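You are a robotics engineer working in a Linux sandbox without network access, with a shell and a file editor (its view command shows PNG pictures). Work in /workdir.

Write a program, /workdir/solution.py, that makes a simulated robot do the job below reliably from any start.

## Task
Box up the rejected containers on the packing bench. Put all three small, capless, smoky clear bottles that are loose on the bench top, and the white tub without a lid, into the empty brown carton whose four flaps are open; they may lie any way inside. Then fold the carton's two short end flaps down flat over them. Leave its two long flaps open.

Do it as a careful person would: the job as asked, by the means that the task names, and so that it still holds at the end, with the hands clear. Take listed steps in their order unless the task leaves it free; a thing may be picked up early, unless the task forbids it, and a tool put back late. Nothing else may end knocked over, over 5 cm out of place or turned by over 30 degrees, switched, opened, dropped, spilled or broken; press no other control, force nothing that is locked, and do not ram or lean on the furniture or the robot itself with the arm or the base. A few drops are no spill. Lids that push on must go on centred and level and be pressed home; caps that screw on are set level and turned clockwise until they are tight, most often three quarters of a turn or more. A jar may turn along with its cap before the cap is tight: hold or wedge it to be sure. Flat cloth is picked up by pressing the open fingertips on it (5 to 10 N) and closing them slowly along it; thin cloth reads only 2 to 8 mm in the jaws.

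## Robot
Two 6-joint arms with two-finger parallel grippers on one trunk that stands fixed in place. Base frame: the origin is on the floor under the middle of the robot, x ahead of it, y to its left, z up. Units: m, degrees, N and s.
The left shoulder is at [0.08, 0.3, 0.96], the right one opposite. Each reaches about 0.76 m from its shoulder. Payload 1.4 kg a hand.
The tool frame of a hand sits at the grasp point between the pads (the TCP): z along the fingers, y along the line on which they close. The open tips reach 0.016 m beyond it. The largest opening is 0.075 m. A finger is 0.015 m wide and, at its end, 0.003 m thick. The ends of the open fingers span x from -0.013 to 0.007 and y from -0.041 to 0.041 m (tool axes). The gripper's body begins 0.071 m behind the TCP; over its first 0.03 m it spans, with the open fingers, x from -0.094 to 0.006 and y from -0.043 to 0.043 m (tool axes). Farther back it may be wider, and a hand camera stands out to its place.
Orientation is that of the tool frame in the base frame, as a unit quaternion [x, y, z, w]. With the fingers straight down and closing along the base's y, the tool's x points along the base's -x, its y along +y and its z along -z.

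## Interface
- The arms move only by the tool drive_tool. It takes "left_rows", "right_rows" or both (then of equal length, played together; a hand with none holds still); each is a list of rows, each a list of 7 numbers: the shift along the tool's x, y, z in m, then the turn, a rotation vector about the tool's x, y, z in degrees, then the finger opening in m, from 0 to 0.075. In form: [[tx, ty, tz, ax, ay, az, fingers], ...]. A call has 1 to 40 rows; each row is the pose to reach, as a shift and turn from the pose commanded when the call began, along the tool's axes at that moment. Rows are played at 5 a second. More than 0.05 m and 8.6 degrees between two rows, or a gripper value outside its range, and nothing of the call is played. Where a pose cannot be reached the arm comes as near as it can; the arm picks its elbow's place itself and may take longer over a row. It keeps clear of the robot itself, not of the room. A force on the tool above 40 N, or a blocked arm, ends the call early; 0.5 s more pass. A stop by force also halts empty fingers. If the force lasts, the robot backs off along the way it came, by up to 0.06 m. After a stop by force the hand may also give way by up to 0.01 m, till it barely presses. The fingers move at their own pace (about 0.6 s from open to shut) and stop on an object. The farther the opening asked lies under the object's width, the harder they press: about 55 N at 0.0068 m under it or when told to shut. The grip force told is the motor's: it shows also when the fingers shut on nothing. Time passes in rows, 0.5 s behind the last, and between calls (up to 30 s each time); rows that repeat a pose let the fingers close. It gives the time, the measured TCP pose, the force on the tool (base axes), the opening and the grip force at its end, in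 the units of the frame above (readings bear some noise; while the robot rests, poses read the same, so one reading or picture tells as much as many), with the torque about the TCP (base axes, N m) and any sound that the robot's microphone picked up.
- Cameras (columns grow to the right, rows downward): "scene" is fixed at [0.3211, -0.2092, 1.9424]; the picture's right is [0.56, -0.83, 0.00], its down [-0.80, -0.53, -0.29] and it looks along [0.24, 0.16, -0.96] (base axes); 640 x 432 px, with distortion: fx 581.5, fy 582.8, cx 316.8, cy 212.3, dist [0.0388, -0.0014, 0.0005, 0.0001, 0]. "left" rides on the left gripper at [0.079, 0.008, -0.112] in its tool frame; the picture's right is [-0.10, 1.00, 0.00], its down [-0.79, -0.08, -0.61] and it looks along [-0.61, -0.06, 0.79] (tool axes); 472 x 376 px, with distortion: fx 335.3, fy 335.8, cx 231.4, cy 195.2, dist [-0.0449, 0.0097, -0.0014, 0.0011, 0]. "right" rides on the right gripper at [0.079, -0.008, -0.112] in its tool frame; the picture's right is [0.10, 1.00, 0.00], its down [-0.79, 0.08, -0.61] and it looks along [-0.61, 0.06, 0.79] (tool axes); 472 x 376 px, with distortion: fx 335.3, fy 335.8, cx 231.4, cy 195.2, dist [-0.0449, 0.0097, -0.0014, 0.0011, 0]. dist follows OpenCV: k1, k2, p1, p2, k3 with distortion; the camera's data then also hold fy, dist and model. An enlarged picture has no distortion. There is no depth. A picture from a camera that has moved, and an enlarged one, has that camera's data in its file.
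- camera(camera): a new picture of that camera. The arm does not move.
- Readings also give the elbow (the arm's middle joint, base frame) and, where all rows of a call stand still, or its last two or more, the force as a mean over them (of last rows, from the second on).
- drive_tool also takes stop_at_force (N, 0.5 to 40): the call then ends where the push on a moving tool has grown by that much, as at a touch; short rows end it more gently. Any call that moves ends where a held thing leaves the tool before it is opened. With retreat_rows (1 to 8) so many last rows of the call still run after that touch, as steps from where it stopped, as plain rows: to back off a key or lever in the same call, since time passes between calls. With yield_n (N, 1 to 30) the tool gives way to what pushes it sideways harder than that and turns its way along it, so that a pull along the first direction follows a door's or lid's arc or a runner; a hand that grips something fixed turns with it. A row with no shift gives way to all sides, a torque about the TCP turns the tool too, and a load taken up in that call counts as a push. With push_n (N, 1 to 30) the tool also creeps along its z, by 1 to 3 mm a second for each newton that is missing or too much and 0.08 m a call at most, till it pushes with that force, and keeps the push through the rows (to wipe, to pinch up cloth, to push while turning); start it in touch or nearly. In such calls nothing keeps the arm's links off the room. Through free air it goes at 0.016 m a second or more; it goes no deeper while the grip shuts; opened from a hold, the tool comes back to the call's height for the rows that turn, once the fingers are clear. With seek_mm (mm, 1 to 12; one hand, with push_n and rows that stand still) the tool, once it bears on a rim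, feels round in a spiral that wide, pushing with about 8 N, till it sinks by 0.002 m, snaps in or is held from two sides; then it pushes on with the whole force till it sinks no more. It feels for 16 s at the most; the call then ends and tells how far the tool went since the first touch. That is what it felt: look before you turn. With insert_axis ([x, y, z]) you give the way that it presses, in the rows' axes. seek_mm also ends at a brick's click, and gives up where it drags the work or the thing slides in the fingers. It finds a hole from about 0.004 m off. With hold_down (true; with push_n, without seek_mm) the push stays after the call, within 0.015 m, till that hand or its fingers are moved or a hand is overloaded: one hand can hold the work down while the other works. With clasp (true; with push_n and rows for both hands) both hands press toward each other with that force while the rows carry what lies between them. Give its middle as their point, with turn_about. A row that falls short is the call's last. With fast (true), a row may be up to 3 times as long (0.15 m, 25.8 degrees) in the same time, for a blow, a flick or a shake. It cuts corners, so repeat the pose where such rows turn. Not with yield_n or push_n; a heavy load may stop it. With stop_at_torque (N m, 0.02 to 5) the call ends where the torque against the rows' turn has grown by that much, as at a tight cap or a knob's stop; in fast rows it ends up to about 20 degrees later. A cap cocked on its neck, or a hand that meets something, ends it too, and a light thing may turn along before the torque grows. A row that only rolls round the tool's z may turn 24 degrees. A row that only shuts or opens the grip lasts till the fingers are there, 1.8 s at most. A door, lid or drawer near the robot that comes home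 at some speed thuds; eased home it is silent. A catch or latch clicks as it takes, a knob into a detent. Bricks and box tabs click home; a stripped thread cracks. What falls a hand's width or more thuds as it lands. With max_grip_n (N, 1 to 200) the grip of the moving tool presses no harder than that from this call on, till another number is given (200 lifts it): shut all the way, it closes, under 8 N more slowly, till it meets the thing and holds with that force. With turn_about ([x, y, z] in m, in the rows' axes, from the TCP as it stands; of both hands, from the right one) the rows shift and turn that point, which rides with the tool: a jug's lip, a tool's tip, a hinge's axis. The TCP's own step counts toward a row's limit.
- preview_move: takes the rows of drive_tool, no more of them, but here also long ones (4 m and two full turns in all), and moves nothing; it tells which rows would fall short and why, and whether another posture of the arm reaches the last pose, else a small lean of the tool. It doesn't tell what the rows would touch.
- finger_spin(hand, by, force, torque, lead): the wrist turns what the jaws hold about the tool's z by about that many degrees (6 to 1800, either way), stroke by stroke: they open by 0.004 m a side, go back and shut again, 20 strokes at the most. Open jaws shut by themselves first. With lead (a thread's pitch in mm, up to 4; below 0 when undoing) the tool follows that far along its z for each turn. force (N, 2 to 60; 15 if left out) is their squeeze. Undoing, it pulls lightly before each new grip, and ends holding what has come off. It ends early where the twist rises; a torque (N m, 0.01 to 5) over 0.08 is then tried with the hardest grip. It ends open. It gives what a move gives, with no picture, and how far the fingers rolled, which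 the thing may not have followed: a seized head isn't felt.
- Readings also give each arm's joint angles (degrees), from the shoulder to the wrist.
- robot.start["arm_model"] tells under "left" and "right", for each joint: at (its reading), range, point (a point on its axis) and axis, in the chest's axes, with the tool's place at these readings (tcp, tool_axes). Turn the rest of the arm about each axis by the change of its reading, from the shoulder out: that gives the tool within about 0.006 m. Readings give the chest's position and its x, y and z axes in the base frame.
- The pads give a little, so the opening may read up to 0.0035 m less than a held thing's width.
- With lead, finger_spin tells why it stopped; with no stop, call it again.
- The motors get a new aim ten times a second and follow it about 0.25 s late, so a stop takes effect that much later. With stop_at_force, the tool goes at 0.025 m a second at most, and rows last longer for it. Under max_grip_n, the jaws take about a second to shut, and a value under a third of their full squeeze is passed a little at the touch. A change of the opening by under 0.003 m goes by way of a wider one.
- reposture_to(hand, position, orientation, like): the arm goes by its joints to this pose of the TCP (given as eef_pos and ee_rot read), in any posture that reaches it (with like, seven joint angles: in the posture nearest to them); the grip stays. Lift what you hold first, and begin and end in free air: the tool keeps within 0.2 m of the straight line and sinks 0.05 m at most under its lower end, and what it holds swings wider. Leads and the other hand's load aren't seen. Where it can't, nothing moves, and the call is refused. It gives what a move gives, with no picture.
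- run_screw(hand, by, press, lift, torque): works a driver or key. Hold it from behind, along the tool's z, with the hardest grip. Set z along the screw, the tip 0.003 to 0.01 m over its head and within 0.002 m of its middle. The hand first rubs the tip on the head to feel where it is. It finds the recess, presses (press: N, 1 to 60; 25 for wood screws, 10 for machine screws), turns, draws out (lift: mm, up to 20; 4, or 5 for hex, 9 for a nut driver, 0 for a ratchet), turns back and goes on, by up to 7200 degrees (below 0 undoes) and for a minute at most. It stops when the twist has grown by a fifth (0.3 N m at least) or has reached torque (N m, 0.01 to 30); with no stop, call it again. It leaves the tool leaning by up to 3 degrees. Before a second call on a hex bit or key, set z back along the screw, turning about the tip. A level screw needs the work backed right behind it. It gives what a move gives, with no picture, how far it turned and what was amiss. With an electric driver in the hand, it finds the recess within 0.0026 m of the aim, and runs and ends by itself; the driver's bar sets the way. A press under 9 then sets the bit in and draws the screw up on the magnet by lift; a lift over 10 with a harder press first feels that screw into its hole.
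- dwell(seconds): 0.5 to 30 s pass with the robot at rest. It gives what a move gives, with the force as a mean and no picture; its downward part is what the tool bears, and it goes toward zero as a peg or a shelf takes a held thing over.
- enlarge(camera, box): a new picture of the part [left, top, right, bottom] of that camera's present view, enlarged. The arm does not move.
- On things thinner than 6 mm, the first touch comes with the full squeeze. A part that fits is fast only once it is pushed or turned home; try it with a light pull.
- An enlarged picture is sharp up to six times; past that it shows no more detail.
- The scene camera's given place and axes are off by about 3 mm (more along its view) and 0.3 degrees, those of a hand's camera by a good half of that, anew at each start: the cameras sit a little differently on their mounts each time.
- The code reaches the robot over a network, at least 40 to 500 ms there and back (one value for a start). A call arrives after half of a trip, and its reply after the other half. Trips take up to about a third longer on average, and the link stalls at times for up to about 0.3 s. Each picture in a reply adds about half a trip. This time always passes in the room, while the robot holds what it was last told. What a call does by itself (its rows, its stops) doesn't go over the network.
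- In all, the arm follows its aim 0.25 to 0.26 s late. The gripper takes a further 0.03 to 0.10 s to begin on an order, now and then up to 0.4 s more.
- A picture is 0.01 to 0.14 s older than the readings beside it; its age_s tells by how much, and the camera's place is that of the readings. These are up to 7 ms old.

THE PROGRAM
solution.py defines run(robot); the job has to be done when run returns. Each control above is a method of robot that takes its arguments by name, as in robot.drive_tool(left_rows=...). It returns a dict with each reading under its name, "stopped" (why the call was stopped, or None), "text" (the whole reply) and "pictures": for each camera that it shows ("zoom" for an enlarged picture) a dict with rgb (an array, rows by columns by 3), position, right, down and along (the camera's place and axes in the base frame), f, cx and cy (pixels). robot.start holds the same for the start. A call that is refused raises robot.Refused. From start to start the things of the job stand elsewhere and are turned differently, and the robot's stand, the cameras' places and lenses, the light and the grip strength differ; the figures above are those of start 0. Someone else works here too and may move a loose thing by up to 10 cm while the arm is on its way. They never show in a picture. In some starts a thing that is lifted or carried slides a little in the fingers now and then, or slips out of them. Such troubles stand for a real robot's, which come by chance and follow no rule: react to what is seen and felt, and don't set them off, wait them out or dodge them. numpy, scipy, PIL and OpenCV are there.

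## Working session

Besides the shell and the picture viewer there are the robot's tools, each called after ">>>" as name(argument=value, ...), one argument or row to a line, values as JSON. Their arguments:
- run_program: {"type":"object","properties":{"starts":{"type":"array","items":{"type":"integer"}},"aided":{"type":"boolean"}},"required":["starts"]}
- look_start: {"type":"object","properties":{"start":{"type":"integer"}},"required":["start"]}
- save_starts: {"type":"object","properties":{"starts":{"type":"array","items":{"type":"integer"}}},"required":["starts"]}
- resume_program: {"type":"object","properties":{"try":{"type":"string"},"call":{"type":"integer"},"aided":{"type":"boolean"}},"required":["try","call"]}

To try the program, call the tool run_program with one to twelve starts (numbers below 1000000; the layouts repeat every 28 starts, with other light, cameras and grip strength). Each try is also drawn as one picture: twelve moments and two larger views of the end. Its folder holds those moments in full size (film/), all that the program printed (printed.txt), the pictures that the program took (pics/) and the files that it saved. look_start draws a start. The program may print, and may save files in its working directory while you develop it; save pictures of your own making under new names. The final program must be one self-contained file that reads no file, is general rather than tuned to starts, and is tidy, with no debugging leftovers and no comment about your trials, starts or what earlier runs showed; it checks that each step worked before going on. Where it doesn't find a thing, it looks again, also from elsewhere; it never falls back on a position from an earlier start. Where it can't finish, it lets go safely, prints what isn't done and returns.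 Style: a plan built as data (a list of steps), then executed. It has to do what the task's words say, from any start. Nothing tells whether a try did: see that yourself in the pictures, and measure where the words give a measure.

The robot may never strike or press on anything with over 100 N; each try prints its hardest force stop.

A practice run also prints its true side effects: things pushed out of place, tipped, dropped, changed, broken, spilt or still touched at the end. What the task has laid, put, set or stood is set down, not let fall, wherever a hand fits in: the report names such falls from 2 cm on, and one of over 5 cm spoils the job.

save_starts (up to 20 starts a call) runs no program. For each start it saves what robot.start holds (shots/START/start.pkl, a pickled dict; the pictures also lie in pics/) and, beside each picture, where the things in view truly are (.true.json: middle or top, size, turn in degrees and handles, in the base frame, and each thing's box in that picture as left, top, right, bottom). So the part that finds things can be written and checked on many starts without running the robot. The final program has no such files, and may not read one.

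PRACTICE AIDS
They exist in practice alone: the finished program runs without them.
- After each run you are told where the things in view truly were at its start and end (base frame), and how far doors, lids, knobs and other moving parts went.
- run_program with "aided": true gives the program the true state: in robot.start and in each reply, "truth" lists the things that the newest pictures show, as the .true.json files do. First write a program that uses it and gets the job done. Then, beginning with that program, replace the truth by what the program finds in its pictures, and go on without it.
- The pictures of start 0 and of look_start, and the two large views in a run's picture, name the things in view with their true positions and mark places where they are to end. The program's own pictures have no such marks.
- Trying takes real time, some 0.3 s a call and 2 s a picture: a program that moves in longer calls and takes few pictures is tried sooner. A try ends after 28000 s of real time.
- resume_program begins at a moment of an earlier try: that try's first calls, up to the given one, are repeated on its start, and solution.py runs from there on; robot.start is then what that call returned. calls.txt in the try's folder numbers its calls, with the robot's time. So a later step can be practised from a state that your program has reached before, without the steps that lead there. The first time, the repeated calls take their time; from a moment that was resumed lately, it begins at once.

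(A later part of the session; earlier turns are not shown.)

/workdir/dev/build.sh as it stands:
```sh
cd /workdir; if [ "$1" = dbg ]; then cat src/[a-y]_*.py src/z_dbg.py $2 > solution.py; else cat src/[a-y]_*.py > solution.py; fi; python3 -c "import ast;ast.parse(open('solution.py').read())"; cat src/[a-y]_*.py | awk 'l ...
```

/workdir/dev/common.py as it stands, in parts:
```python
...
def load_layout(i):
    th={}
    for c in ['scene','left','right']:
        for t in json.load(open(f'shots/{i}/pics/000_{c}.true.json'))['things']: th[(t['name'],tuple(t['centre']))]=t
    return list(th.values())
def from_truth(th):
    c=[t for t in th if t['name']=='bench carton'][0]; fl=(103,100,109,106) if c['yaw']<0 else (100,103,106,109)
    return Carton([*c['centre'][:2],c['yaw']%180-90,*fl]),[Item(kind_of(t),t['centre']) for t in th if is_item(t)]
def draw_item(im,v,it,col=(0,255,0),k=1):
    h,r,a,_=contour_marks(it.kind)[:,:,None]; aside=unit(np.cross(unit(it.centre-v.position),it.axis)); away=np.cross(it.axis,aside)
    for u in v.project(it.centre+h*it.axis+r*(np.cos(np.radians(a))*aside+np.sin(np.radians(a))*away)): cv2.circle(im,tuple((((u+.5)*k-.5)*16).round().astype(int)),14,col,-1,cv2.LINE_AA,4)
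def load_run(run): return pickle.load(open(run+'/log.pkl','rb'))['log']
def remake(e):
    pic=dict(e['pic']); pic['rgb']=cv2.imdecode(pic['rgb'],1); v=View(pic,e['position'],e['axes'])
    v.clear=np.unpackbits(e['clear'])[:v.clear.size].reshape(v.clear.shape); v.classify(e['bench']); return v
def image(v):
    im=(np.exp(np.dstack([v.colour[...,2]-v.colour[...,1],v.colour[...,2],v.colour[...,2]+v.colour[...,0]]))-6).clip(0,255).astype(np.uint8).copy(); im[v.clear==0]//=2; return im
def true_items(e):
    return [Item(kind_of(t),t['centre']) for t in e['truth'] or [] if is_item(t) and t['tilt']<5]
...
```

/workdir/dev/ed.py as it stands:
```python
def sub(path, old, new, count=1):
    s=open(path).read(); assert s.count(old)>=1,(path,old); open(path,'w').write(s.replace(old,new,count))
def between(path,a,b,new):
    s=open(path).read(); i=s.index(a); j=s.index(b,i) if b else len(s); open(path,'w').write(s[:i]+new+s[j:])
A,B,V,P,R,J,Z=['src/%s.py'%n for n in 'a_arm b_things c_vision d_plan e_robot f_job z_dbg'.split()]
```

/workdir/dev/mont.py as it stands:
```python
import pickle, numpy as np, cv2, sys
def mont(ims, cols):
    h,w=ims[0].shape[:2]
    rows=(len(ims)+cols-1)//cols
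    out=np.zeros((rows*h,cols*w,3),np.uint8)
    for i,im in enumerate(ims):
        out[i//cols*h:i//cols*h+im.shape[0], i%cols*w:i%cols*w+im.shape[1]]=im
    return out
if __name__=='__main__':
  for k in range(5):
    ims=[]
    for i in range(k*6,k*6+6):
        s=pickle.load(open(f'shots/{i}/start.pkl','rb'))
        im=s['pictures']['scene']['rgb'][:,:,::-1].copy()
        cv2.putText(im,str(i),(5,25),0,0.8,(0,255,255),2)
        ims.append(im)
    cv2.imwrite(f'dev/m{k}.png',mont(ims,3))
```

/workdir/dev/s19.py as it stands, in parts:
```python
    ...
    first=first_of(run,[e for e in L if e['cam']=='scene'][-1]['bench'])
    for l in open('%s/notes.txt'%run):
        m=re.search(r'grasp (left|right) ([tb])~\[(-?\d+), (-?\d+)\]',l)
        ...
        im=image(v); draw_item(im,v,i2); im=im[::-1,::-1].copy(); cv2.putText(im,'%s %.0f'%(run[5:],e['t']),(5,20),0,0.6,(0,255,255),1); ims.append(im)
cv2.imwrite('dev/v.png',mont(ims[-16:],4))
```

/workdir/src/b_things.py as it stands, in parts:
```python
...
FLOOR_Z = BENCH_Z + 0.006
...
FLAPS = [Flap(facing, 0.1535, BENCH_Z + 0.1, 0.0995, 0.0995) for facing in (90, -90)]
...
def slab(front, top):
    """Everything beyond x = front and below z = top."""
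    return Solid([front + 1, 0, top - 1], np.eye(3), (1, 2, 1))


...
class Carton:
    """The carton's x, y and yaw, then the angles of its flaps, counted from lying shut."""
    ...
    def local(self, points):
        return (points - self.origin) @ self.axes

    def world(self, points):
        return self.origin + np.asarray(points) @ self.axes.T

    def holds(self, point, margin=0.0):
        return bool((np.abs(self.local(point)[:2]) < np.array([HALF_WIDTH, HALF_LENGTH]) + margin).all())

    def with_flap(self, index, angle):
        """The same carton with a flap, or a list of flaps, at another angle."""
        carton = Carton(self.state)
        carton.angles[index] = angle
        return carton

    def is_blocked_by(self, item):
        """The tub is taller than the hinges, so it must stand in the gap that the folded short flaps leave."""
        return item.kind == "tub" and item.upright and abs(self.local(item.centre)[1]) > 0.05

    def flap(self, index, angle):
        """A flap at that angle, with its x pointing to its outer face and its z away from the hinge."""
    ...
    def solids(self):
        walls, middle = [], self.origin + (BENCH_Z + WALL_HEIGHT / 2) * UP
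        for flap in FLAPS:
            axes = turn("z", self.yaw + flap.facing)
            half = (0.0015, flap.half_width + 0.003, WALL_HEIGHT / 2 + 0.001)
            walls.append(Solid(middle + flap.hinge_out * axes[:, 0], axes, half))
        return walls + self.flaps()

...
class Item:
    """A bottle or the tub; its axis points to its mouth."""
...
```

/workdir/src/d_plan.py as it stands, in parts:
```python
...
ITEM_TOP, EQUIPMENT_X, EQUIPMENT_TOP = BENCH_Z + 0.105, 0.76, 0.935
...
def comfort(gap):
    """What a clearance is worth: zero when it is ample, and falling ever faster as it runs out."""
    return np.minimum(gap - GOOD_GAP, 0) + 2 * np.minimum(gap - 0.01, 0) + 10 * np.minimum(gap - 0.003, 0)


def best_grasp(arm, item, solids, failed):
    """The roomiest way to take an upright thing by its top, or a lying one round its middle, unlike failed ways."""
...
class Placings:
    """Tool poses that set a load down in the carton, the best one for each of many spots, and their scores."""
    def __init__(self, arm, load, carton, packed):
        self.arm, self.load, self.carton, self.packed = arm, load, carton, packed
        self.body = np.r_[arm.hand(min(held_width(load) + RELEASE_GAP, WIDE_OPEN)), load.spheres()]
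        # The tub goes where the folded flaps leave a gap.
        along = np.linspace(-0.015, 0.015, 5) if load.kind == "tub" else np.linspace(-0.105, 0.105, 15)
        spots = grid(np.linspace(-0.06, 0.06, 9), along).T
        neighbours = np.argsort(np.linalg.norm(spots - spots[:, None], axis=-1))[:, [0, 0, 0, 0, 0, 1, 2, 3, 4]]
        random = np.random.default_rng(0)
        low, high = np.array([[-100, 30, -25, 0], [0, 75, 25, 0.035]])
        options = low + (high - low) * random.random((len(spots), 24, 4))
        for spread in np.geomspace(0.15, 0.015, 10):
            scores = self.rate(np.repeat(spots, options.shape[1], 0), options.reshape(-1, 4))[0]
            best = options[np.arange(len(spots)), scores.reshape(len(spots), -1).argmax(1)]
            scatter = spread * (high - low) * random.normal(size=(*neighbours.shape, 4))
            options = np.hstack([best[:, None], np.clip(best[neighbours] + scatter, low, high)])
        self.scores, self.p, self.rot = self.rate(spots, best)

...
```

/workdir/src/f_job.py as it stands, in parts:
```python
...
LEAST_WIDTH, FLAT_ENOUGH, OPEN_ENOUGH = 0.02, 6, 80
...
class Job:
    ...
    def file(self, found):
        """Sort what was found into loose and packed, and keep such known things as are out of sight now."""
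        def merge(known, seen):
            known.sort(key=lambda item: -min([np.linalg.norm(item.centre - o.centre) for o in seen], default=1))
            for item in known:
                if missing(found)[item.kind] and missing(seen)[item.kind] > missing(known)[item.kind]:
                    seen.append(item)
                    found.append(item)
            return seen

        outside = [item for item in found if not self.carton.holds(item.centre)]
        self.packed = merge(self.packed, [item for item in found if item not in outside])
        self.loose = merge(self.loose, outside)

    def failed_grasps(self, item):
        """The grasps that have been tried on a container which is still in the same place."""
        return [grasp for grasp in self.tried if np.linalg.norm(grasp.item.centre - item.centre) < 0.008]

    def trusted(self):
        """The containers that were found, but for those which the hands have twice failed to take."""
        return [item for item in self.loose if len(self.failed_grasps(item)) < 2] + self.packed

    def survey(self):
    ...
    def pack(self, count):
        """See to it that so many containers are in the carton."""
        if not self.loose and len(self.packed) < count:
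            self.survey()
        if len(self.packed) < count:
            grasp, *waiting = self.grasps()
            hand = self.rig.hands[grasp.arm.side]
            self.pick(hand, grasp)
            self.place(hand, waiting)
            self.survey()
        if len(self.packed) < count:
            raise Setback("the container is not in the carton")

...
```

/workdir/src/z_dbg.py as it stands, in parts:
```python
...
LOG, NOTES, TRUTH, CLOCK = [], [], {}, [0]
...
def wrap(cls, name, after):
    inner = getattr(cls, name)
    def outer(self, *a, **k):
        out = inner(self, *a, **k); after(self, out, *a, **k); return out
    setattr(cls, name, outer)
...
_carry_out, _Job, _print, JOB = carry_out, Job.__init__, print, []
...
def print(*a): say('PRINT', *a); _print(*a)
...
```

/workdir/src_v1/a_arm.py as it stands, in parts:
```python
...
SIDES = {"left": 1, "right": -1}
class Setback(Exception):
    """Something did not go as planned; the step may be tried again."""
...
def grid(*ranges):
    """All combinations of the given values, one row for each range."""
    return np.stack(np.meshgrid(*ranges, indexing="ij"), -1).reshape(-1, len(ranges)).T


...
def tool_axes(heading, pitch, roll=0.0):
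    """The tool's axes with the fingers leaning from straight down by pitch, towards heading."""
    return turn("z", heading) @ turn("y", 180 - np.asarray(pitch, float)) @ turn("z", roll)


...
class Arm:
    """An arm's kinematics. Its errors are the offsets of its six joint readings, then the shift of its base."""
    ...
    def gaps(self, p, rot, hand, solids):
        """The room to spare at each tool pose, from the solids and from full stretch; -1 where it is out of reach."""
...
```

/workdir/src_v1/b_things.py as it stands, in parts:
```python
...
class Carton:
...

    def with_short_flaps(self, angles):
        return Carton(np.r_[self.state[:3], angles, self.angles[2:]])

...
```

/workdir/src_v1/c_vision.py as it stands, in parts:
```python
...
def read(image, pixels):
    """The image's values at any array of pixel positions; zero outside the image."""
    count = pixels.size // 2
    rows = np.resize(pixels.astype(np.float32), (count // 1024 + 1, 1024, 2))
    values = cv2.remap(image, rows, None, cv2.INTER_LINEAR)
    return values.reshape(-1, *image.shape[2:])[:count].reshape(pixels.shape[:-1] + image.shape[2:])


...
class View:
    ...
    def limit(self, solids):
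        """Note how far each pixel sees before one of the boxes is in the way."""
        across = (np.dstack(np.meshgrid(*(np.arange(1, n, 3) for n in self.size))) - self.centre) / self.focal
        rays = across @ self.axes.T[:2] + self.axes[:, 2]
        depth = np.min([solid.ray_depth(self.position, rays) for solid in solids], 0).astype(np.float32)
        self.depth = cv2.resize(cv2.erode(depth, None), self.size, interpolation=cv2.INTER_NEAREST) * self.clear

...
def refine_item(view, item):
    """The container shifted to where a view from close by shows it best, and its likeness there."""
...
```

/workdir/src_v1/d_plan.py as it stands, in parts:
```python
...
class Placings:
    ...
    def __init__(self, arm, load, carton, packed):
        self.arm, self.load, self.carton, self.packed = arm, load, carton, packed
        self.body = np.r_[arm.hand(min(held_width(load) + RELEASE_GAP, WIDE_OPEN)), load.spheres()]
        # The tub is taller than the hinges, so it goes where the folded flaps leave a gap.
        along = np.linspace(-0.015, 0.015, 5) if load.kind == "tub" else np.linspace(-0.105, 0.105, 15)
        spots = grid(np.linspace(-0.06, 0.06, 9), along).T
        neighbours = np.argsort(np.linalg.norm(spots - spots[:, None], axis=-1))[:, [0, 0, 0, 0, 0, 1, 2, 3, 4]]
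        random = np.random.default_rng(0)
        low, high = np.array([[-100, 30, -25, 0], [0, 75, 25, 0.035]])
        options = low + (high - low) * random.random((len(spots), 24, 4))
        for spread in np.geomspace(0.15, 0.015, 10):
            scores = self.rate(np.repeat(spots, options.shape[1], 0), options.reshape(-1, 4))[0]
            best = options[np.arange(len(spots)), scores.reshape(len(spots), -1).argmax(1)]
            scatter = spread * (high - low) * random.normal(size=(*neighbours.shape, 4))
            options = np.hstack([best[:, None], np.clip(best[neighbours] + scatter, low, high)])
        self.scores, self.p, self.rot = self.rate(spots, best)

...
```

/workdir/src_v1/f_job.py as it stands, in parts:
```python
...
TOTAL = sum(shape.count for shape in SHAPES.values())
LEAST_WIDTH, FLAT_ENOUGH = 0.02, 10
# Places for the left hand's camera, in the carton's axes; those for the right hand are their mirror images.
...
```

```bash
cd /workdir && cat > dev/t10.py <<'E'
exec(open('dev/common.py').read())
for i in (0,1,2,3,4,5,13,16,24,26,27):
    c,_=from_truth(load_layout(i)); out=''
    for v in (0.07,0.095,0.115,-0.07,-0.095,-0.115):
        out+=' |'
        for u in (-0.05,0,0.055):
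            it=Item('tub',c.world([u,v,FLOOR_Z+0.0485])); solids=c.solids()+[slab(max(EQUIPMENT_X, it.centre[0] + 0.06), EQUIPMENT_TOP)]
            g=max((best_grasp(Arm(s),it,solids,[]) for s in SIDES),key=lambda g:g.score)
            out+=' %s%4d'%(g.arm.side[0],max(-999,g.score*1e3))
    print('%2d'%i,c.state[:2],out)
print(comfort(np.array([0.01,0.003,0,-0.015])))
E
OMP_NUM_THREADS=1 python3 dev/t10.py
```

```text
 0 [ 0.59 -0.08]  | r-101 r  -2 r -21 | r-107 r  -2 r -21 | r-106 r -12 r -29 | l-116 l -46 r-102 | l-116 r-115 r -35 | l-129 r-119 r -41
 1 [0.56 0.03]  | r -98 r  -9 r -21 | r -98 r  -2 r -25 | r -98 r -15 r -40 | l -98 l  -2 l -19 | l -98 l  -1 l -22 | l -98 l -10 l -29
 2 [ 0.6  -0.05]  | r-105 r  -9 r -22 | r-105 r  -2 r -25 | r-108 r -15 r -32 | l-108 l -28 r-129 | l-108 l -56 r-129 | l-108 r-122 r-136
 3 [0.57 0.08]  | r-108 r -26 l -67 | r-108 r -43 l -67 | r-108 r -89 l -47 | l-105 l  -2 l -19 | l-104 l  -1 l -19 | l-104 l  -9 l -29
 4 [ 0.63 -0.01]  | r-111 r -24 l-126 | r-117 r -44 l-126 | r-119 l-116 l-140 | l-109 l -37 r-132 | l-115 r-109 r-132 | l-115 r-116 r-134
 5 [0.6 0. ]  | r-108 r -15 r -30 | r-108 r -14 r -62 | r-108 r -27 l-136 | l-108 l -15 l -30 | l-108 l -14 l -62 | l-108 l -27 r-136
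13 [0.65 0.  ]  | r-108 l-115 l-129 | l-174 l-118 l-129 | l-174 l-123 l-138 | l-108 r-115 r-129 | r-174 r-115 r-129 | r-174 r-123 r-138
16 [ 0.56 -0.13]  | r-102 r  -3 r -20 | r-102 r  -2 r -19 | r-102 r  -7 r -28 | l-102 l -83 r -23 | l-123 r -33 r -23 | r-187 r -72 r -30
24 [0.64 0.04]  | r-141 l-123 l-131 | l-180 l-123 l-131 | l-180 l-125 l-134 | l-110 l -34 r-126 | l-122 l -44 r-126 | l-122 r-128 r-140
26 [ 0.63 -0.01]  | r-113 r -23 l-122 | r-111 r -34 l-122 | r-111 l-123 l-141 | l-116 l -43 r-129 | l-109 l-101 r-129 | l-116 r-119 r-129
27 [ 0.6  -0.05]  | r-105 r  -9 r -22 | r-105 r  -2 r -25 | r-108 r -15 r -32 | l-108 l -28 r-129 | l-108 l -56 r-129 | l-108 r-122 r-136
[-0.01 -0.03 -0.07 -0.27]
```

```bash
cd /workdir && cat > dev/t11.py <<'E'
exec(open('dev/common.py').read())
def gaps_of(arm,carton,index,top,U,H,F,Ls):
    under = max(carton.angles[index] - 14, 2); aside=-0.006
    angles = np.interp(range(32), [0, 3, 6, 31], [under + 30, under, under, top]); radii=np.interp(range(32), [0, 3, 6, 12], [0.14, 0.12, 0.092, 0.08])
    flap, cos, sin = FLAPS[index], np.cos(np.radians(angles)), np.sin(np.radians(angles))
    u, heading, first, last = grid(U,H,F,Ls)
    tips = carton.world(np.c_[0 * cos, np.sign(flap.facing) * (flap.hinge_out - radii * cos + aside * sin), flap.hinge_z + radii * sin + aside * cos])
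    pitch = last[:, None] + (first - last)[:, None] * np.clip(angles / 100, 0, 1)
    rot = tool_axes(-arm.sign * heading[:, None], pitch)
    p = tips + u[:, None, None] * carton.axes[:, 0] - 0.016 * rot[..., 2]
    hand = arm.hand(0); bt=hand[hand[:, 2] < -0.02]; G=[]
    for k in (0, 6, 12, 18, 24, 29, 31):
        G.append(arm.gaps(p[:, k], rot[:, k], bt, carton.with_flap(index, max(angles[k], 0)).solids()))
    b=np.argmax(np.min(G,0)-0.1*abs(u)); return '%4d (k%d u%3d h%d p%d-%d)'%(np.min(G,0)[b]*1e3,np.argmin(np.array(G)[:,b]),u[b]*1e3,heading[b],last[b],first[b])
for i in (0,2,3,4,5,13,16,24,26):
    c,_=from_truth(load_layout(i)); out=''
    for index,side in enumerate(SIDES):
        c2=c.with_flap([0,1],0).with_flap(1-index,12)
        for top,U in ((106,[-0.04, -0.02, 0, 0.02]),(90,[-0.04, -0.02, 0, 0.02]),(90,[-0.06,-0.04, -0.02, 0, 0.02])):
            out+=gaps_of(Arm(side),c2,1-index,top,U, np.arange(20, 86, 5), [60, 70, 78], [40, 47, 54, 61])
        out+=' |'
    print('%2d'%i,out)
E
OMP_NUM_THREADS=1 python3 dev/t11.py
```

```text
 0   -7 (k6 u-40 h45 p54-78)  -7 (k1 u-20 h40 p61-78)  -7 (k1 u-20 h40 p61-78) |  20 (k2 u-40 h80 p40-70)  19 (k2 u-40 h80 p40-78)  19 (k2 u-40 h80 p40-78) |
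 2   -5 (k1 u-20 h30 p54-78)  -2 (k1 u-20 h20 p54-78)  -2 (k1 u-20 h20 p54-78) |  11 (k1 u-40 h70 p40-60)  11 (k1 u-40 h70 p40-60)  11 (k1 u-40 h70 p40-60) |
 3   23 (k2 u-40 h85 p40-78)  22 (k2 u-40 h85 p40-78)  22 (k2 u-40 h85 p40-78) |  -5 (k1 u-20 h30 p54-78)  -6 (k1 u  0 h30 p61-78)  -6 (k1 u  0 h30 p61-78) |
 4   -4 (k3 u-20 h20 p54-78)  -4 (k3 u-20 h20 p54-78)  -4 (k3 u-20 h20 p54-78) |  -2 (k2 u-20 h25 p47-70)  -2 (k3 u-20 h25 p47-70)  -2 (k3 u-20 h25 p47-70) |
 5    5 (k1 u  0 h55 p47-78)   5 (k1 u  0 h55 p47-78)   5 (k1 u  0 h55 p47-78) |   5 (k1 u  0 h55 p47-78)   5 (k1 u  0 h55 p47-78)   5 (k1 u  0 h55 p47-78) |
13   -2 (k1 u-20 h20 p54-78)  -2 (k1 u-20 h20 p54-78)  -2 (k1 u-20 h20 p54-78) |  -2 (k1 u-20 h20 p54-78)  -2 (k1 u-20 h20 p54-78)  -2 (k1 u-20 h20 p54-78) |
16 -1000 (k0 u  0 h20 p40-60)  -7 (k1 u-40 h50 p54-78)  -7 (k1 u-40 h50 p54-78) |  21 (k2 u  0 h80 p40-78)  20 (k2 u  0 h80 p40-78)  20 (k2 u  0 h80 p40-78) |
24   -2 (k2 u-20 h35 p47-70)  -2 (k3 u-20 h35 p47-70)  -2 (k3 u-20 h35 p47-70) |-1000 (k0 u  0 h20 p40-60)  -7 (k4 u-40 h45 p54-78)  -7 (k4 u-40 h45 p54-78) |
26   -5 (k3 u-20 h20 p54-78)  -6 (k0 u  0 h25 p54-78)  -6 (k0 u  0 h25 p54-78) |  -1 (k1 u-20 h25 p47-70)  -2 (k4 u-20 h25 p47-70)  -2 (k4 u-20 h25 p47-70) |
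```

```bash
cd /workdir && rm -rf src_raise && cp -r src src_raise && cp src_v1/* src/ && python3 - <<'E'
exec(open('dev/ed.py').read())
sub(B,'    def with_short_flaps(','''    def is_blocked_by(self, item):
        """The tub is taller than the hinges, so it has to stand in the gap that the folded short flaps leave."""
        return item.kind == "tub" and item.upright and abs(self.local(item.centre)[1]) > 0.065

    def with_short_flaps(''')
sub(P,'''        # The tub is taller than the hinges, so it goes where the folded flaps leave a gap.
''','''        # The tub goes where the folded flaps leave a gap.
''')
sub(J,'LEAST_WIDTH, FLAT_ENOUGH = 0.02, 10','LEAST_WIDTH, FLAT_ENOUGH = 0.02, 7')
sub(J,'''        outside = [item for item in found if not self.carton.holds(item.centre)]
        self.packed = merge(self.packed, [item for item in found if item not in outside])
        self.loose = merge(self.loose, outside)
''','''        loose = [item for item in found if not self.carton.holds(item.centre)]
        if not loose:  # last of all, a tub in the flaps' way is packed anew
            loose = [item for item in found if self.carton.is_blocked_by(item) and not self.is_doubtful(item)]
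        self.packed = merge(self.packed, [item for item in found if item not in loose])
        self.loose = merge(self.loose, loose)
''')
sub(J,'''    def trusted(self):
        """The containers that were found, but for those which the hands have twice failed to take."""
        return [item for item in self.loose if len(self.failed_grasps(item)) < 2] + self.packed
''','''    def is_doubtful(self, item):
        return len(self.failed_grasps(item)) >= 2

    def trusted(self):
        """The containers that were found, but for those which the hands have twice failed to take."""
        return [item for item in self.loose if not self.is_doubtful(item)] + self.packed
''')
sub(J,'raise Setback("the container is not in the carton")','raise Setback("a container is not in its place in the carton")')
E
cat > dev/inj_under.py <<'E'


# practice only: stand the tub under a flap at first
_placings = Placings.__init__
def placings(self, arm, load, carton, packed):
    if load.kind == 'tub' and not TRUTH.get('placed'):
        global grid
        rng = np.random.default_rng(int(abs(JOB[0].rig.overview.position[0]) * 1e6)); v = rng.choice([-1, 1]) * rng.uniform(0.08, 0.105)
        plain = grid; grid = lambda a, b: plain(a, v + 0.1 * b)
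        try: _placings(self, arm, load, carton, packed)
        finally: grid = plain
    else: _placings(self, arm, load, carton, packed)
Placings.__init__ = placings
wrap(Job, 'release', lambda self, out, hand: out.kind == 'tub' and TRUTH.update(placed=True))
E
sh dev/build.sh dbg dev/inj_under.py
```

```text
1268
```

>>> run_program(
  starts=[299,285,281,284,280],
  aided=true,
)

```text
start 299: the program ran to its end; ended at 419 s after 147 calls; force stops 0; side effects: none; picture: runs/032_start299/film.png
truly, at the start (base frame, m): retained sample bottle middle [0.718, -0.26, 0.862], turned -75.0 degrees; bench carton middle [0.65, 0.0, 0.871], turned -90.0 degrees; retained sample bottle middle [0.654, 0.247, 0.862], turned -163.0 degrees; cracked bottle middle [0.679, -0.447, 0.862], turned -93.0 degrees; small tub middle [0.585, 0.412, 0.869], turned 142.0 degrees; bench carton first short flap middle [0.65, -0.162, 0.968], turned to 100.0 degrees (shut 0.0, open 115.0); bench carton second short flap middle [0.65, 0.164, 0.968], turned to 103.0 degrees (shut 0.0, open 115.0); bench carton second long flap middle [0.53, 0.0, 0.972], turned to 109.0 degrees (shut 0.0, open 115.0); tool drawer middle [0.674, -0.4, 0.695], slid to 0.0 (shut 0.0, open 0.36)
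truly, at the end (base frame, m): retained sample bottle middle [0.636, 0.012, 0.868], turned -18.0 degrees; bench carton middle [0.649, 0.0, 0.871], turned -90.0 degrees; retained sample bottle middle [0.705, 0.069, 0.868], turned -171.0 degrees; cracked bottle middle [0.691, -0.032, 0.868], turned -44.0 degrees; small tub middle [0.613, -0.061, 0.875], turned 61.0 degrees; bench carton first short flap middle [0.649, -0.105, 0.923], turned to 4.1 degrees (shut 0.0, open 115.0); bench carton second short flap middle [0.65, 0.104, 0.92], turned to -0.0 degrees (shut 0.0, open 115.0)
truly, parts that move: bench carton first short flap turns from 0 (shut) to 115 (open) degrees: 100 at the start, 4 to 110 on the way, 4.1 at the end; bench carton second short flap turns from 0 (shut) to 115 (open) degrees: 103 at the start, -0 to 103 on the way, -0 at the end; bench carton second long flap turns from 0 (shut) to 115 (open) degrees: 109 at the start, 109 to 113.7 on the way, 113.7 at the end; tool drawer slides from 0 (shut) to 360 (open) mm: 0 at the start, 0 to 0 on the way, 0 at the end; bench carton first long flap turns from 0 (shut) to 115 (open) degrees: 106 at the start, 106 to 106.4 on the way, 106.4 at the end; scale tare button slides from 0 (shut) to 5 (open) mm: -0 at the start, -0 to -0 on the way, -0 at the end; packed carton first long flap turns from 0 (shut) to 115 (open) degrees: 3.7 at the start, 3.7 to 3.7 on the way, 3.7 at the end; packed carton second short flap turns from 0 (shut) to 115 (open) degrees: -0 at the start, -0 to -0 on the way, -0 at the end
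pack container 4 of 4: a container is not in its place in the carton
pack container 4 of 4: the tub is no longer where it was
fold the short flaps: something held the arm back
fold the short flaps: something held the arm back
fold the short flaps: something held the arm back
Not done: fold the short flaps

start 285: the program ran to its end; ended at 446 s after 165 calls; force stops 0; side effects: none; picture: runs/032_start285/film.png
truly, at the start (base frame, m): retained sample bottle middle [0.699, -0.254, 0.862], turned -3.0 degrees; bench carton middle [0.6, 0.0, 0.871], turned -90.0 degrees; retained sample bottle middle [0.509, 0.331, 0.862], turned -33.0 degrees; cracked bottle middle [0.647, -0.408, 0.862], turned -56.0 degrees; small tub middle [0.696, 0.387, 0.869], turned 178.0 degrees; bench carton first short flap middle [0.6, -0.162, 0.968], turned to 100.0 degrees (shut 0.0, open 115.0); bench carton second short flap middle [0.6, 0.164, 0.968], turned to 103.0 degrees (shut 0.0, open 115.0); tool drawer middle [0.624, -0.4, 0.695], slid to 0.0 (shut 0.0, open 0.36); bench carton second long flap middle [0.48, 0.0, 0.972], turned to 109.0 degrees (shut 0.0, open 115.0); bench carton first long flap middle [0.717, 0.0, 0.973], turned to 106.0 degrees (shut 0.0, open 115.0)
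truly, at the end (base frame, m): retained sample bottle middle [0.6, 0.047, 0.868], turned 58.0 degrees; bench carton middle [0.601, 0.001, 0.871], turned -90.0 degrees; retained sample bottle middle [0.585, -0.023, 0.868], turned -105.0 degrees; cracked bottle middle [0.646, -0.003, 0.868], turned -4.0 degrees; small tub middle [0.602, -0.087, 0.876], turned 108.0 degrees; bench carton first short flap middle [0.601, -0.104, 0.926], turned to 7.0 degrees (shut 0.0, open 115.0); bench carton second short flap middle [0.601, 0.105, 0.92], turned to -0.0 degrees (shut 0.0, open 115.0); bench carton second long flap middle [0.481, 0.0, 0.972], turned to 109.3 degrees (shut 0.0, open 115.0)
truly, parts that move: bench carton first short flap turns from 0 (shut) to 115 (open) degrees: 100 at the start, 6.4 to 100 on the way, 7 at the end; bench carton second short flap turns from 0 (shut) to 115 (open) degrees: 103 at the start, -0 to 103 on the way, -0 at the end; tool drawer slides from 0 (shut) to 360 (open) mm: 0 at the start, 0 to 0 on the way, 0 at the end; bench carton second long flap turns from 0 (shut) to 115 (open) degrees: 109 at the start, 109 to 109.3 on the way, 109.3 at the end; bench carton first long flap turns from 0 (shut) to 115 (open) degrees: 106 at the start, 106 to 106.2 on the way, 106.2 at the end; scale tare button slides from 0 (shut) to 5 (open) mm: -0 at the start, -0 to -0 on the way, -0 at the end; packed carton first long flap turns from 0 (shut) to 115 (open) degrees: 3.7 at the start, 3.7 to 3.7 on the way, 3.7 at the end; packed carton second short flap turns from 0 (shut) to 115 (open) degrees: -0 at the start, -0 to -0 on the way, -0 at the end
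pack container 4 of 4: a container is not in its place in the carton
pack container 4 of 4: the tub is no longer where it was
pack container 4 of 4: the tub is no longer where it was
fold the short flaps: a short flap is not flat
fold the short flaps: a short flap is not flat
fold the short flaps: a short flap is not flat
Not done: fold the short flaps

start 281: the program ran to its end; ended at 403 s after 156 calls; force stops 0; side effects: none; picture: runs/032_start281/film.png
truly, at the start (base frame, m): retained sample bottle middle [0.673, -0.311, 0.862], turned -89.0 degrees; bench carton middle [0.558, 0.034, 0.871], turned 90.0 degrees; retained sample bottle middle [0.595, 0.298, 0.862], turned -33.0 degrees; cracked bottle middle [0.705, -0.43, 0.862], turned 113.0 degrees; small tub middle [0.671, 0.391, 0.869], turned 38.0 degrees; bench carton first short flap middle [0.557, 0.196, 0.968], turned to 100.0 degrees (shut 0.0, open 115.0); bench carton second short flap middle [0.559, -0.13, 0.968], turned to 103.0 degrees (shut 0.0, open 115.0); bench carton first long flap middle [0.441, 0.033, 0.973], turned to 106.0 degrees (shut 0.0, open 115.0); tool drawer middle [0.624, -0.45, 0.695], slid to 0.0 (shut 0.0, open 0.36); bench carton second long flap middle [0.678, 0.035, 0.972], turned to 109.0 degrees (shut 0.0, open 115.0); packed carton first long flap middle [0.817, 0.418, 0.928], turned to 3.7 degrees (shut 0.0, open 115.0)
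truly, at the end (base frame, m): retained sample bottle middle [0.528, 0.061, 0.868], turned 18.0 degrees; bench carton middle [0.563, 0.032, 0.871], turned 90.0 degrees; retained sample bottle middle [0.529, 0.012, 0.868], turned -114.0 degrees; cracked bottle middle [0.608, 0.029, 0.868], turned 167.0 degrees; small tub middle [0.588, 0.124, 0.876], turned 7.0 degrees; bench carton first short flap middle [0.562, 0.136, 0.927], turned to 8.0 degrees (shut 0.0, open 115.0); bench carton second short flap middle [0.563, -0.073, 0.92], turned to -0.0 degrees (shut 0.0, open 115.0); bench carton first long flap middle [0.445, 0.031, 0.973], turned to 106.4 degrees (shut 0.0, open 115.0)
truly, parts that move: bench carton first short flap turns from 0 (shut) to 115 (open) degrees: 100 at the start, 7.3 to 100 on the way, 8 at the end; bench carton second short flap turns from 0 (shut) to 115 (open) degrees: 103 at the start, -0 to 103 on the way, -0 at the end; bench carton first long flap turns from 0 (shut) to 115 (open) degrees: 106 at the start, 106 to 106.4 on the way, 106.4 at the end; tool drawer slides from 0 (shut) to 360 (open) mm: 0 at the start, 0 to 0 on the way, 0 at the end; bench carton second long flap turns from 0 (shut) to 115 (open) degrees: 109 at the start, 109 to 109.4 on the way, 109.4 at the end; packed carton first long flap turns from 0 (shut) to 115 (open) degrees: 3.7 at the start, 3.7 to 3.7 on the way, 3.7 at the end; packed carton second short flap turns from 0 (shut) to 115 (open) degrees: -0 at the start, -0 to -0 on the way, -0 at the end; packed carton first short flap turns from 0 (shut) to 115 (open) degrees: -0 at the start, -0 to -0 on the way, -0 at the end
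pack container 4 of 4: a container is not in its place in the carton
pack container 4 of 4: the tub is no longer where it was
pack container 4 of 4: the tub is no longer where it was
fold the short flaps: something held the arm back
fold the short flaps: something held the arm back
fold the short flaps: something held the arm back
Not done: fold the short flaps

start 284: the program ran to its end; ended at 286 s after 138 calls; force stops 0; side effects: carton was pushed out of place; carton side2 was changed; picture: runs/032_start284/film.png
truly, at the start (base frame, m): retained sample bottle middle [0.71, -0.247, 0.862], turned -91.0 degrees; bench carton middle [0.632, -0.008, 0.871], turned -87.0 degrees; retained sample bottle middle [0.634, 0.294, 0.862], turned -96.0 degrees; cracked bottle middle [0.555, -0.377, 0.862], turned 142.0 degrees; small tub middle [0.655, 0.421, 0.869], turned 158.0 degrees; bench carton first short flap middle [0.64, -0.17, 0.968], turned to 100.0 degrees (shut 0.0, open 115.0); bench carton second short flap middle [0.623, 0.156, 0.968], turned to 103.0 degrees (shut 0.0, open 115.0); bench carton second long flap middle [0.512, -0.014, 0.972], turned to 109.0 degrees (shut 0.0, open 115.0); tool drawer middle [0.674, -0.4, 0.695], slid to 0.0 (shut 0.0, open 0.36)
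truly, at the end (base frame, m): retained sample bottle middle [0.667, -0.099, 0.868], turned -22.0 degrees; bench carton middle [0.683, -0.141, 0.871], turned -89.0 degrees; retained sample bottle middle [0.673, -0.164, 0.868], turned -177.0 degrees; cracked bottle middle [0.731, -0.154, 0.868], turned -167.0 degrees; small tub middle [0.74, -0.039, 0.875], turned 123.0 degrees; bench carton first short flap middle [0.687, -0.303, 0.968], turned to 100.0 degrees (shut 0.0, open 115.0); bench carton second short flap middle [0.679, 0.013, 0.969], turned to 91.2 degrees (shut 0.0, open 115.0); bench carton second long flap middle [0.583, -0.144, 0.975], turned to 86.0 degrees (shut 0.0, open 115.0)
truly, parts that move: bench carton first short flap turns from 0 (shut) to 115 (open) degrees: 100 at the start, 100 to 100 on the way, 100 at the end; bench carton second short flap turns from 0 (shut) to 115 (open) degrees: 103 at the start, 91.2 to 110.9 on the way, 91.2 at the end; bench carton second long flap turns from 0 (shut) to 115 (open) degrees: 109 at the start, 85.3 to 109.1 on the way, 86 at the end; tool drawer slides from 0 (shut) to 360 (open) mm: 0 at the start, 0 to 0 on the way, 0 at the end; bench carton first long flap turns from 0 (shut) to 115 (open) degrees: 106 at the start, 106 to 106.1 on the way, 106.1 at the end; scale tare button slides from 0 (shut) to 5 (open) mm: -0 at the start, -0 to -0 on the way, -0 at the end; packed carton first long flap turns from 0 (shut) to 115 (open) degrees: 3.7 at the start, 3.7 to 3.7 on the way, 3.7 at the end; packed carton second short flap turns from 0 (shut) to 115 (open) degrees: -0 at the start, -0 to -0 on the way, -0 at the end
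pack container 1 of 4: the bottle is no longer where it was
pack container 4 of 4: a container is not in its place in the carton
pack container 4 of 4: the tub is no longer where it was
pack container 4 of 4: something held the arm back
pack container 4 of 4: no further container is in sight and within reach
pack container 4 of 4: no further container is in sight and within reach
pack container 4 of 4: no further container is in sight and within reach
Not done: pack container 4 of 4; fold the short flaps

start 280: the program ran to its end; ended at 439 s after 162 calls; force stops 0; side effects: none; picture: runs/032_start280/film.png
truly, at the start (base frame, m): retained sample bottle middle [0.713, -0.3, 0.862], turned 84.0 degrees; bench carton middle [0.591, -0.083, 0.871], turned -86.0 degrees; retained sample bottle middle [0.62, 0.137, 0.862], turned 33.0 degrees; cracked bottle middle [0.528, -0.4, 0.862], turned 168.0 degrees; small tub middle [0.61, 0.448, 0.869], turned 75.0 degrees; bench carton first short flap middle [0.601, -0.244, 0.968], turned to 100.0 degrees (shut 0.0, open 115.0); bench carton second short flap middle [0.581, 0.081, 0.968], turned to 103.0 degrees (shut 0.0, open 115.0); bench carton second long flap middle [0.472, -0.091, 0.972], turned to 109.0 degrees (shut 0.0, open 115.0); tool drawer middle [0.624, -0.4, 0.695], slid to 0.0 (shut 0.0, open 0.36)
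truly, at the end (base frame, m): retained sample bottle middle [0.567, -0.041, 0.868], turned 132.0 degrees; bench carton middle [0.593, -0.084, 0.871], turned -87.0 degrees; retained sample bottle middle [0.582, -0.1, 0.868], turned 23.0 degrees; cracked bottle middle [0.642, -0.056, 0.868], turned -112.0 degrees; bench carton first short flap middle [0.599, -0.188, 0.92], turned to -0.0 degrees (shut 0.0, open 115.0); bench carton second short flap middle [0.587, 0.021, 0.929], turned to 10.5 degrees (shut 0.0, open 115.0); bench carton second long flap middle [0.473, -0.092, 0.972], turned to 109.8 degrees (shut 0.0, open 115.0)
truly, parts that move: bench carton first short flap turns from 0 (shut) to 115 (open) degrees: 100 at the start, -0 to 100 on the way, -0 at the end; bench carton second short flap turns from 0 (shut) to 115 (open) degrees: 103 at the start, 9.5 to 103 on the way, 10.5 at the end; bench carton second long flap turns from 0 (shut) to 115 (open) degrees: 109 at the start, 109 to 109.8 on the way, 109.8 at the end; tool drawer slides from 0 (shut) to 360 (open) mm: 0 at the start, 0 to 0 on the way, 0 at the end; bench carton first long flap turns from 0 (shut) to 115 (open) degrees: 106 at the start, 106 to 106.1 on the way, 106.1 at the end; scale tare button slides from 0 (shut) to 5 (open) mm: -0 at the start, -0 to -0 on the way, -0 at the end; packed carton second short flap turns from 0 (shut) to 115 (open) degrees: -0 at the start, -0 to -0 on the way, -0 at the end; packed carton first long flap turns from 0 (shut) to 115 (open) degrees: 3.7 at the start, 3.7 to 3.7 on the way, 3.7 at the end
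pack container 4 of 4: a container is not in its place in the carton
pack container 4 of 4: the tub is no longer where it was
pack container 4 of 4: the tub is no longer where it was
fold the short flaps: a short flap is not flat
fold the short flaps: a short flap is not flat
fold the short flaps: a short flap is not flat
Not done: fold the short flaps
```

```bash
cd /workdir && for s in 299 285 284; do echo == $s; awk '/not in its place/{f=1} f' runs/032_start$s/notes.txt | cut -c1-200 | grep -v "scores\|support"; done; python3 - <<'E'
exec(open('dev/common.py').read())
ims=[]
for s in (299,285,281,284,280):
    run='runs/032_start%d'%s; L=load_run(run); t0=[float(l.split()[0]) for l in open(run+'/notes.txt') if 'not in its place' in l][0]
    for e in [e for e in L if e['t']>t0 and e['cam']!='scene' and e['step'].startswith('pack')][:2]:
        v=remake(e); im=image(v); c=Carton(e['carton']); v.limit(c.solids())
        for it in true_items(e):
            if it.kind=='tub':
                f,sc=refine_item(v,it); draw_item(im,v,f); txt='%.2f %s'%(sc,((f.centre-it.centre)*1e3).round())
        im=im[::-1,::-1].copy(); cv2.putText(im,'%s %s %.0f %s'%(s,e['cam'],e['t'],txt),(5,20),0,0.6,(0,255,255),1); ims.append(im)
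cv2.imwrite('dev/v.png',mont(ims,4))
E
```

```text
== 299
 258.9 PRINT pack container 4 of 4: a container is not in its place in the carton
 258.9 survey carton [645.6   0.4] -0.3 e [-3.4  0.4] loose t[631, -82]e[-4, 0, -1] packed b[686, -29]e[-5, 3, 0] b[631, 12]e[-4, 0, 0] b[703, 70]e[-2, 1, 0]
 258.9 grasp right t[631, -82]e[-4, 0, -1] 25/46 score -127
 258.9   path gap -3
 274.0 PRINT pack container 4 of 4: the tub is no longer where it was
 284.4   carton now [644.7   0.1  -0.6 103.  108.9 112.5 105.6]
 284.4 survey carton [644.7   0.1] -0.6 e [-4.3  0.1] loose packed b[686, -29]e[-5, 3, 0] b[631, 14]e[-4, 2, 0] b[703, 70]e[-2, 1, 0] t[608, -61]e[-5, 0, -1]
 317.8 PRINT fold the short flaps: something held the arm back
 361.4 PRINT fold the short flaps: something held the arm back
 405.4 PRINT fold the short flaps: something held the arm back
 418.8 PRINT Not done: fold the short flaps
 418.8 dwells 5 flaps [('first short flap', 4.1), ('second short flap', -0.0)]
== 285
 253.2 PRINT pack container 4 of 4: a container is not in its place in the carton
 253.2 survey carton [602.2   0.9] 0.1 e [2.2 0.9] loose t[604, -87]e[3, 1, -1] packed b[602, 48]e[3, 1, 0] b[647, -2]e[2, 2, 0] b[587, -22]e[3, 1, 0]
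 253.2 grasp left t[604, -87]e[3, 1, -1] -65/58 score -12
 268.1 PRINT pack container 4 of 4: the tub is no longer where it was
 279.1 survey carton [602.2   0.9] 0.1 e [2.2 0.9] loose t[604, -87]e[3, 1, -1] packed b[602, 48]e[3, 1, 0] b[647, -2]e[2, 2, 0] b[587, -22]e[3, 1, 0]
 279.1 grasp left t[604, -87]e[3, 1, -1] -65/58 score -22
 290.6 PRINT pack container 4 of 4: the tub is no longer where it was
 301.7 survey carton [602.2   0.9] 0.1 e [2.2 0.9] loose packed b[602, 48]e[3, 1, 0] b[647, -2]e[2, 2, 0] b[587, -22]e[3, 1, 0] t[604, -87]e[3, 1, -1]
 323.3   track right [ 1.6 -1.4 19.8] [-0.2 -1.7 -0.8  0.7  0.1  0.1]
 352.4   flap angle 0
 352.4   flap angle 8
 352.4 PRINT fold the short flaps: a short flap is not flat
 370.1   track right [ 1.9 -1.  19.5] [-0.2 -1.6 -0.9  0.7  0.3  0.1]
 398.9   flap angle 1
 398.9   flap angle 8
 398.9 PRINT fold the short flaps: a short flap is not flat
 416.8   track right [ 1.3 -1.  19.1] [-0.2 -1.6 -0.9  0.8  0.2 -0.2]
 445.7   flap angle 1
 445.7   flap angle 8
 445.7 PRINT fold the short flaps: a short flap is not flat
 445.7 PRINT Not done: fold the short flaps
 445.7 dwells 9 flaps [('first short flap', 7.0), ('second short flap', -0.0), ('second long flap', 109.3), ('first long flap', 106.2)]
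== 284
 237.7 PRINT pack container 4 of 4: a container is not in its place in the carton
 237.7 survey carton [627.2  -7.5] 2.9 e [-4.8  0.5] loose t[681, 96]e[-5, 1, -1] packed b[676, -20]e[-4, 0, 0] b[617, -32]e[-7, 0, 0] b[610, 31]e[-6, -2, 0]
 237.7 grasp left t[681, 96]e[-5, 1, -1] 5/62 score -133
 237.7   path gap -7
 252.9   track left [ 3.7 -0.  11.6] [ 0.1 -0.8  0.3 -1.7  0.2  0. ]
 252.9 PRINT pack container 4 of 4: the tub is no longer where it was
 256.2   path gap -5
 262.2   carton now [627.6  -7.    2.9 109.8  99.8  85.3 105.9]
 262.2 survey carton [627.6  -7. ] 2.9 e [-4.4  1. ] loose t[681, 96]e[-5, 0, -1] packed b[676, -19]e[-4, 1, 0] b[617, -32]e[-7, 0, 0] b[612, 35]e[-4, 2, 0]
 262.2 grasp left t[681, 96]e[-5, 0, -1] 15/58 score -150
 262.2   path gap -3
 279.9 PRINT pack container 4 of 4: something held the arm back
 279.9   carton now [ 677.9 -141.4    1.4   97.5   99.2   86.   106.1]
 279.9 survey carton [ 677.9 -141.4] 1.4 e [-5.1 -0.4] loose t[735, -39]e[-5, 0, -1] packed b[725, -152]e[-6, 2, 0] b[662, -98]e[-5, 1, 0] b[668, -167]e[-5, -3, 0]
 279.9 PRINT pack container 4 of 4: no further container is in sight and within reach
 279.9 survey carton [ 677.9 -141.4] 1.4 e [-5.1 -0.4] loose t[735, -38]e[-5, 1, -1] packed b[725, -152]e[-6, 2, 0] b[662, -98]e[-5, 1, 0] b[669, -168]e[-4, -4, 0]
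 279.9 PRINT pack container 4 of 4: no further container is in sight and within reach
 279.9 survey carton [ 677.9 -141.4] 1.4 e [-5.1 -0.4] loose t[735, -38]e[-5, 1, -1] packed b[725, -152]e[-6, 2, 0] b[662, -98]e[-5, 1, 0] b[667, -162]e[-6, 2, 0]
 279.9 PRINT pack container 4 of 4: no further container is in sight and within reach
 279.9 PRINT Not done: pack container 4 of 4; fold the short flaps
 279.9 dwells 7 flaps [('first short flap', 100.0), ('second short flap', 91.2), ('second long flap', 86.0)]
```

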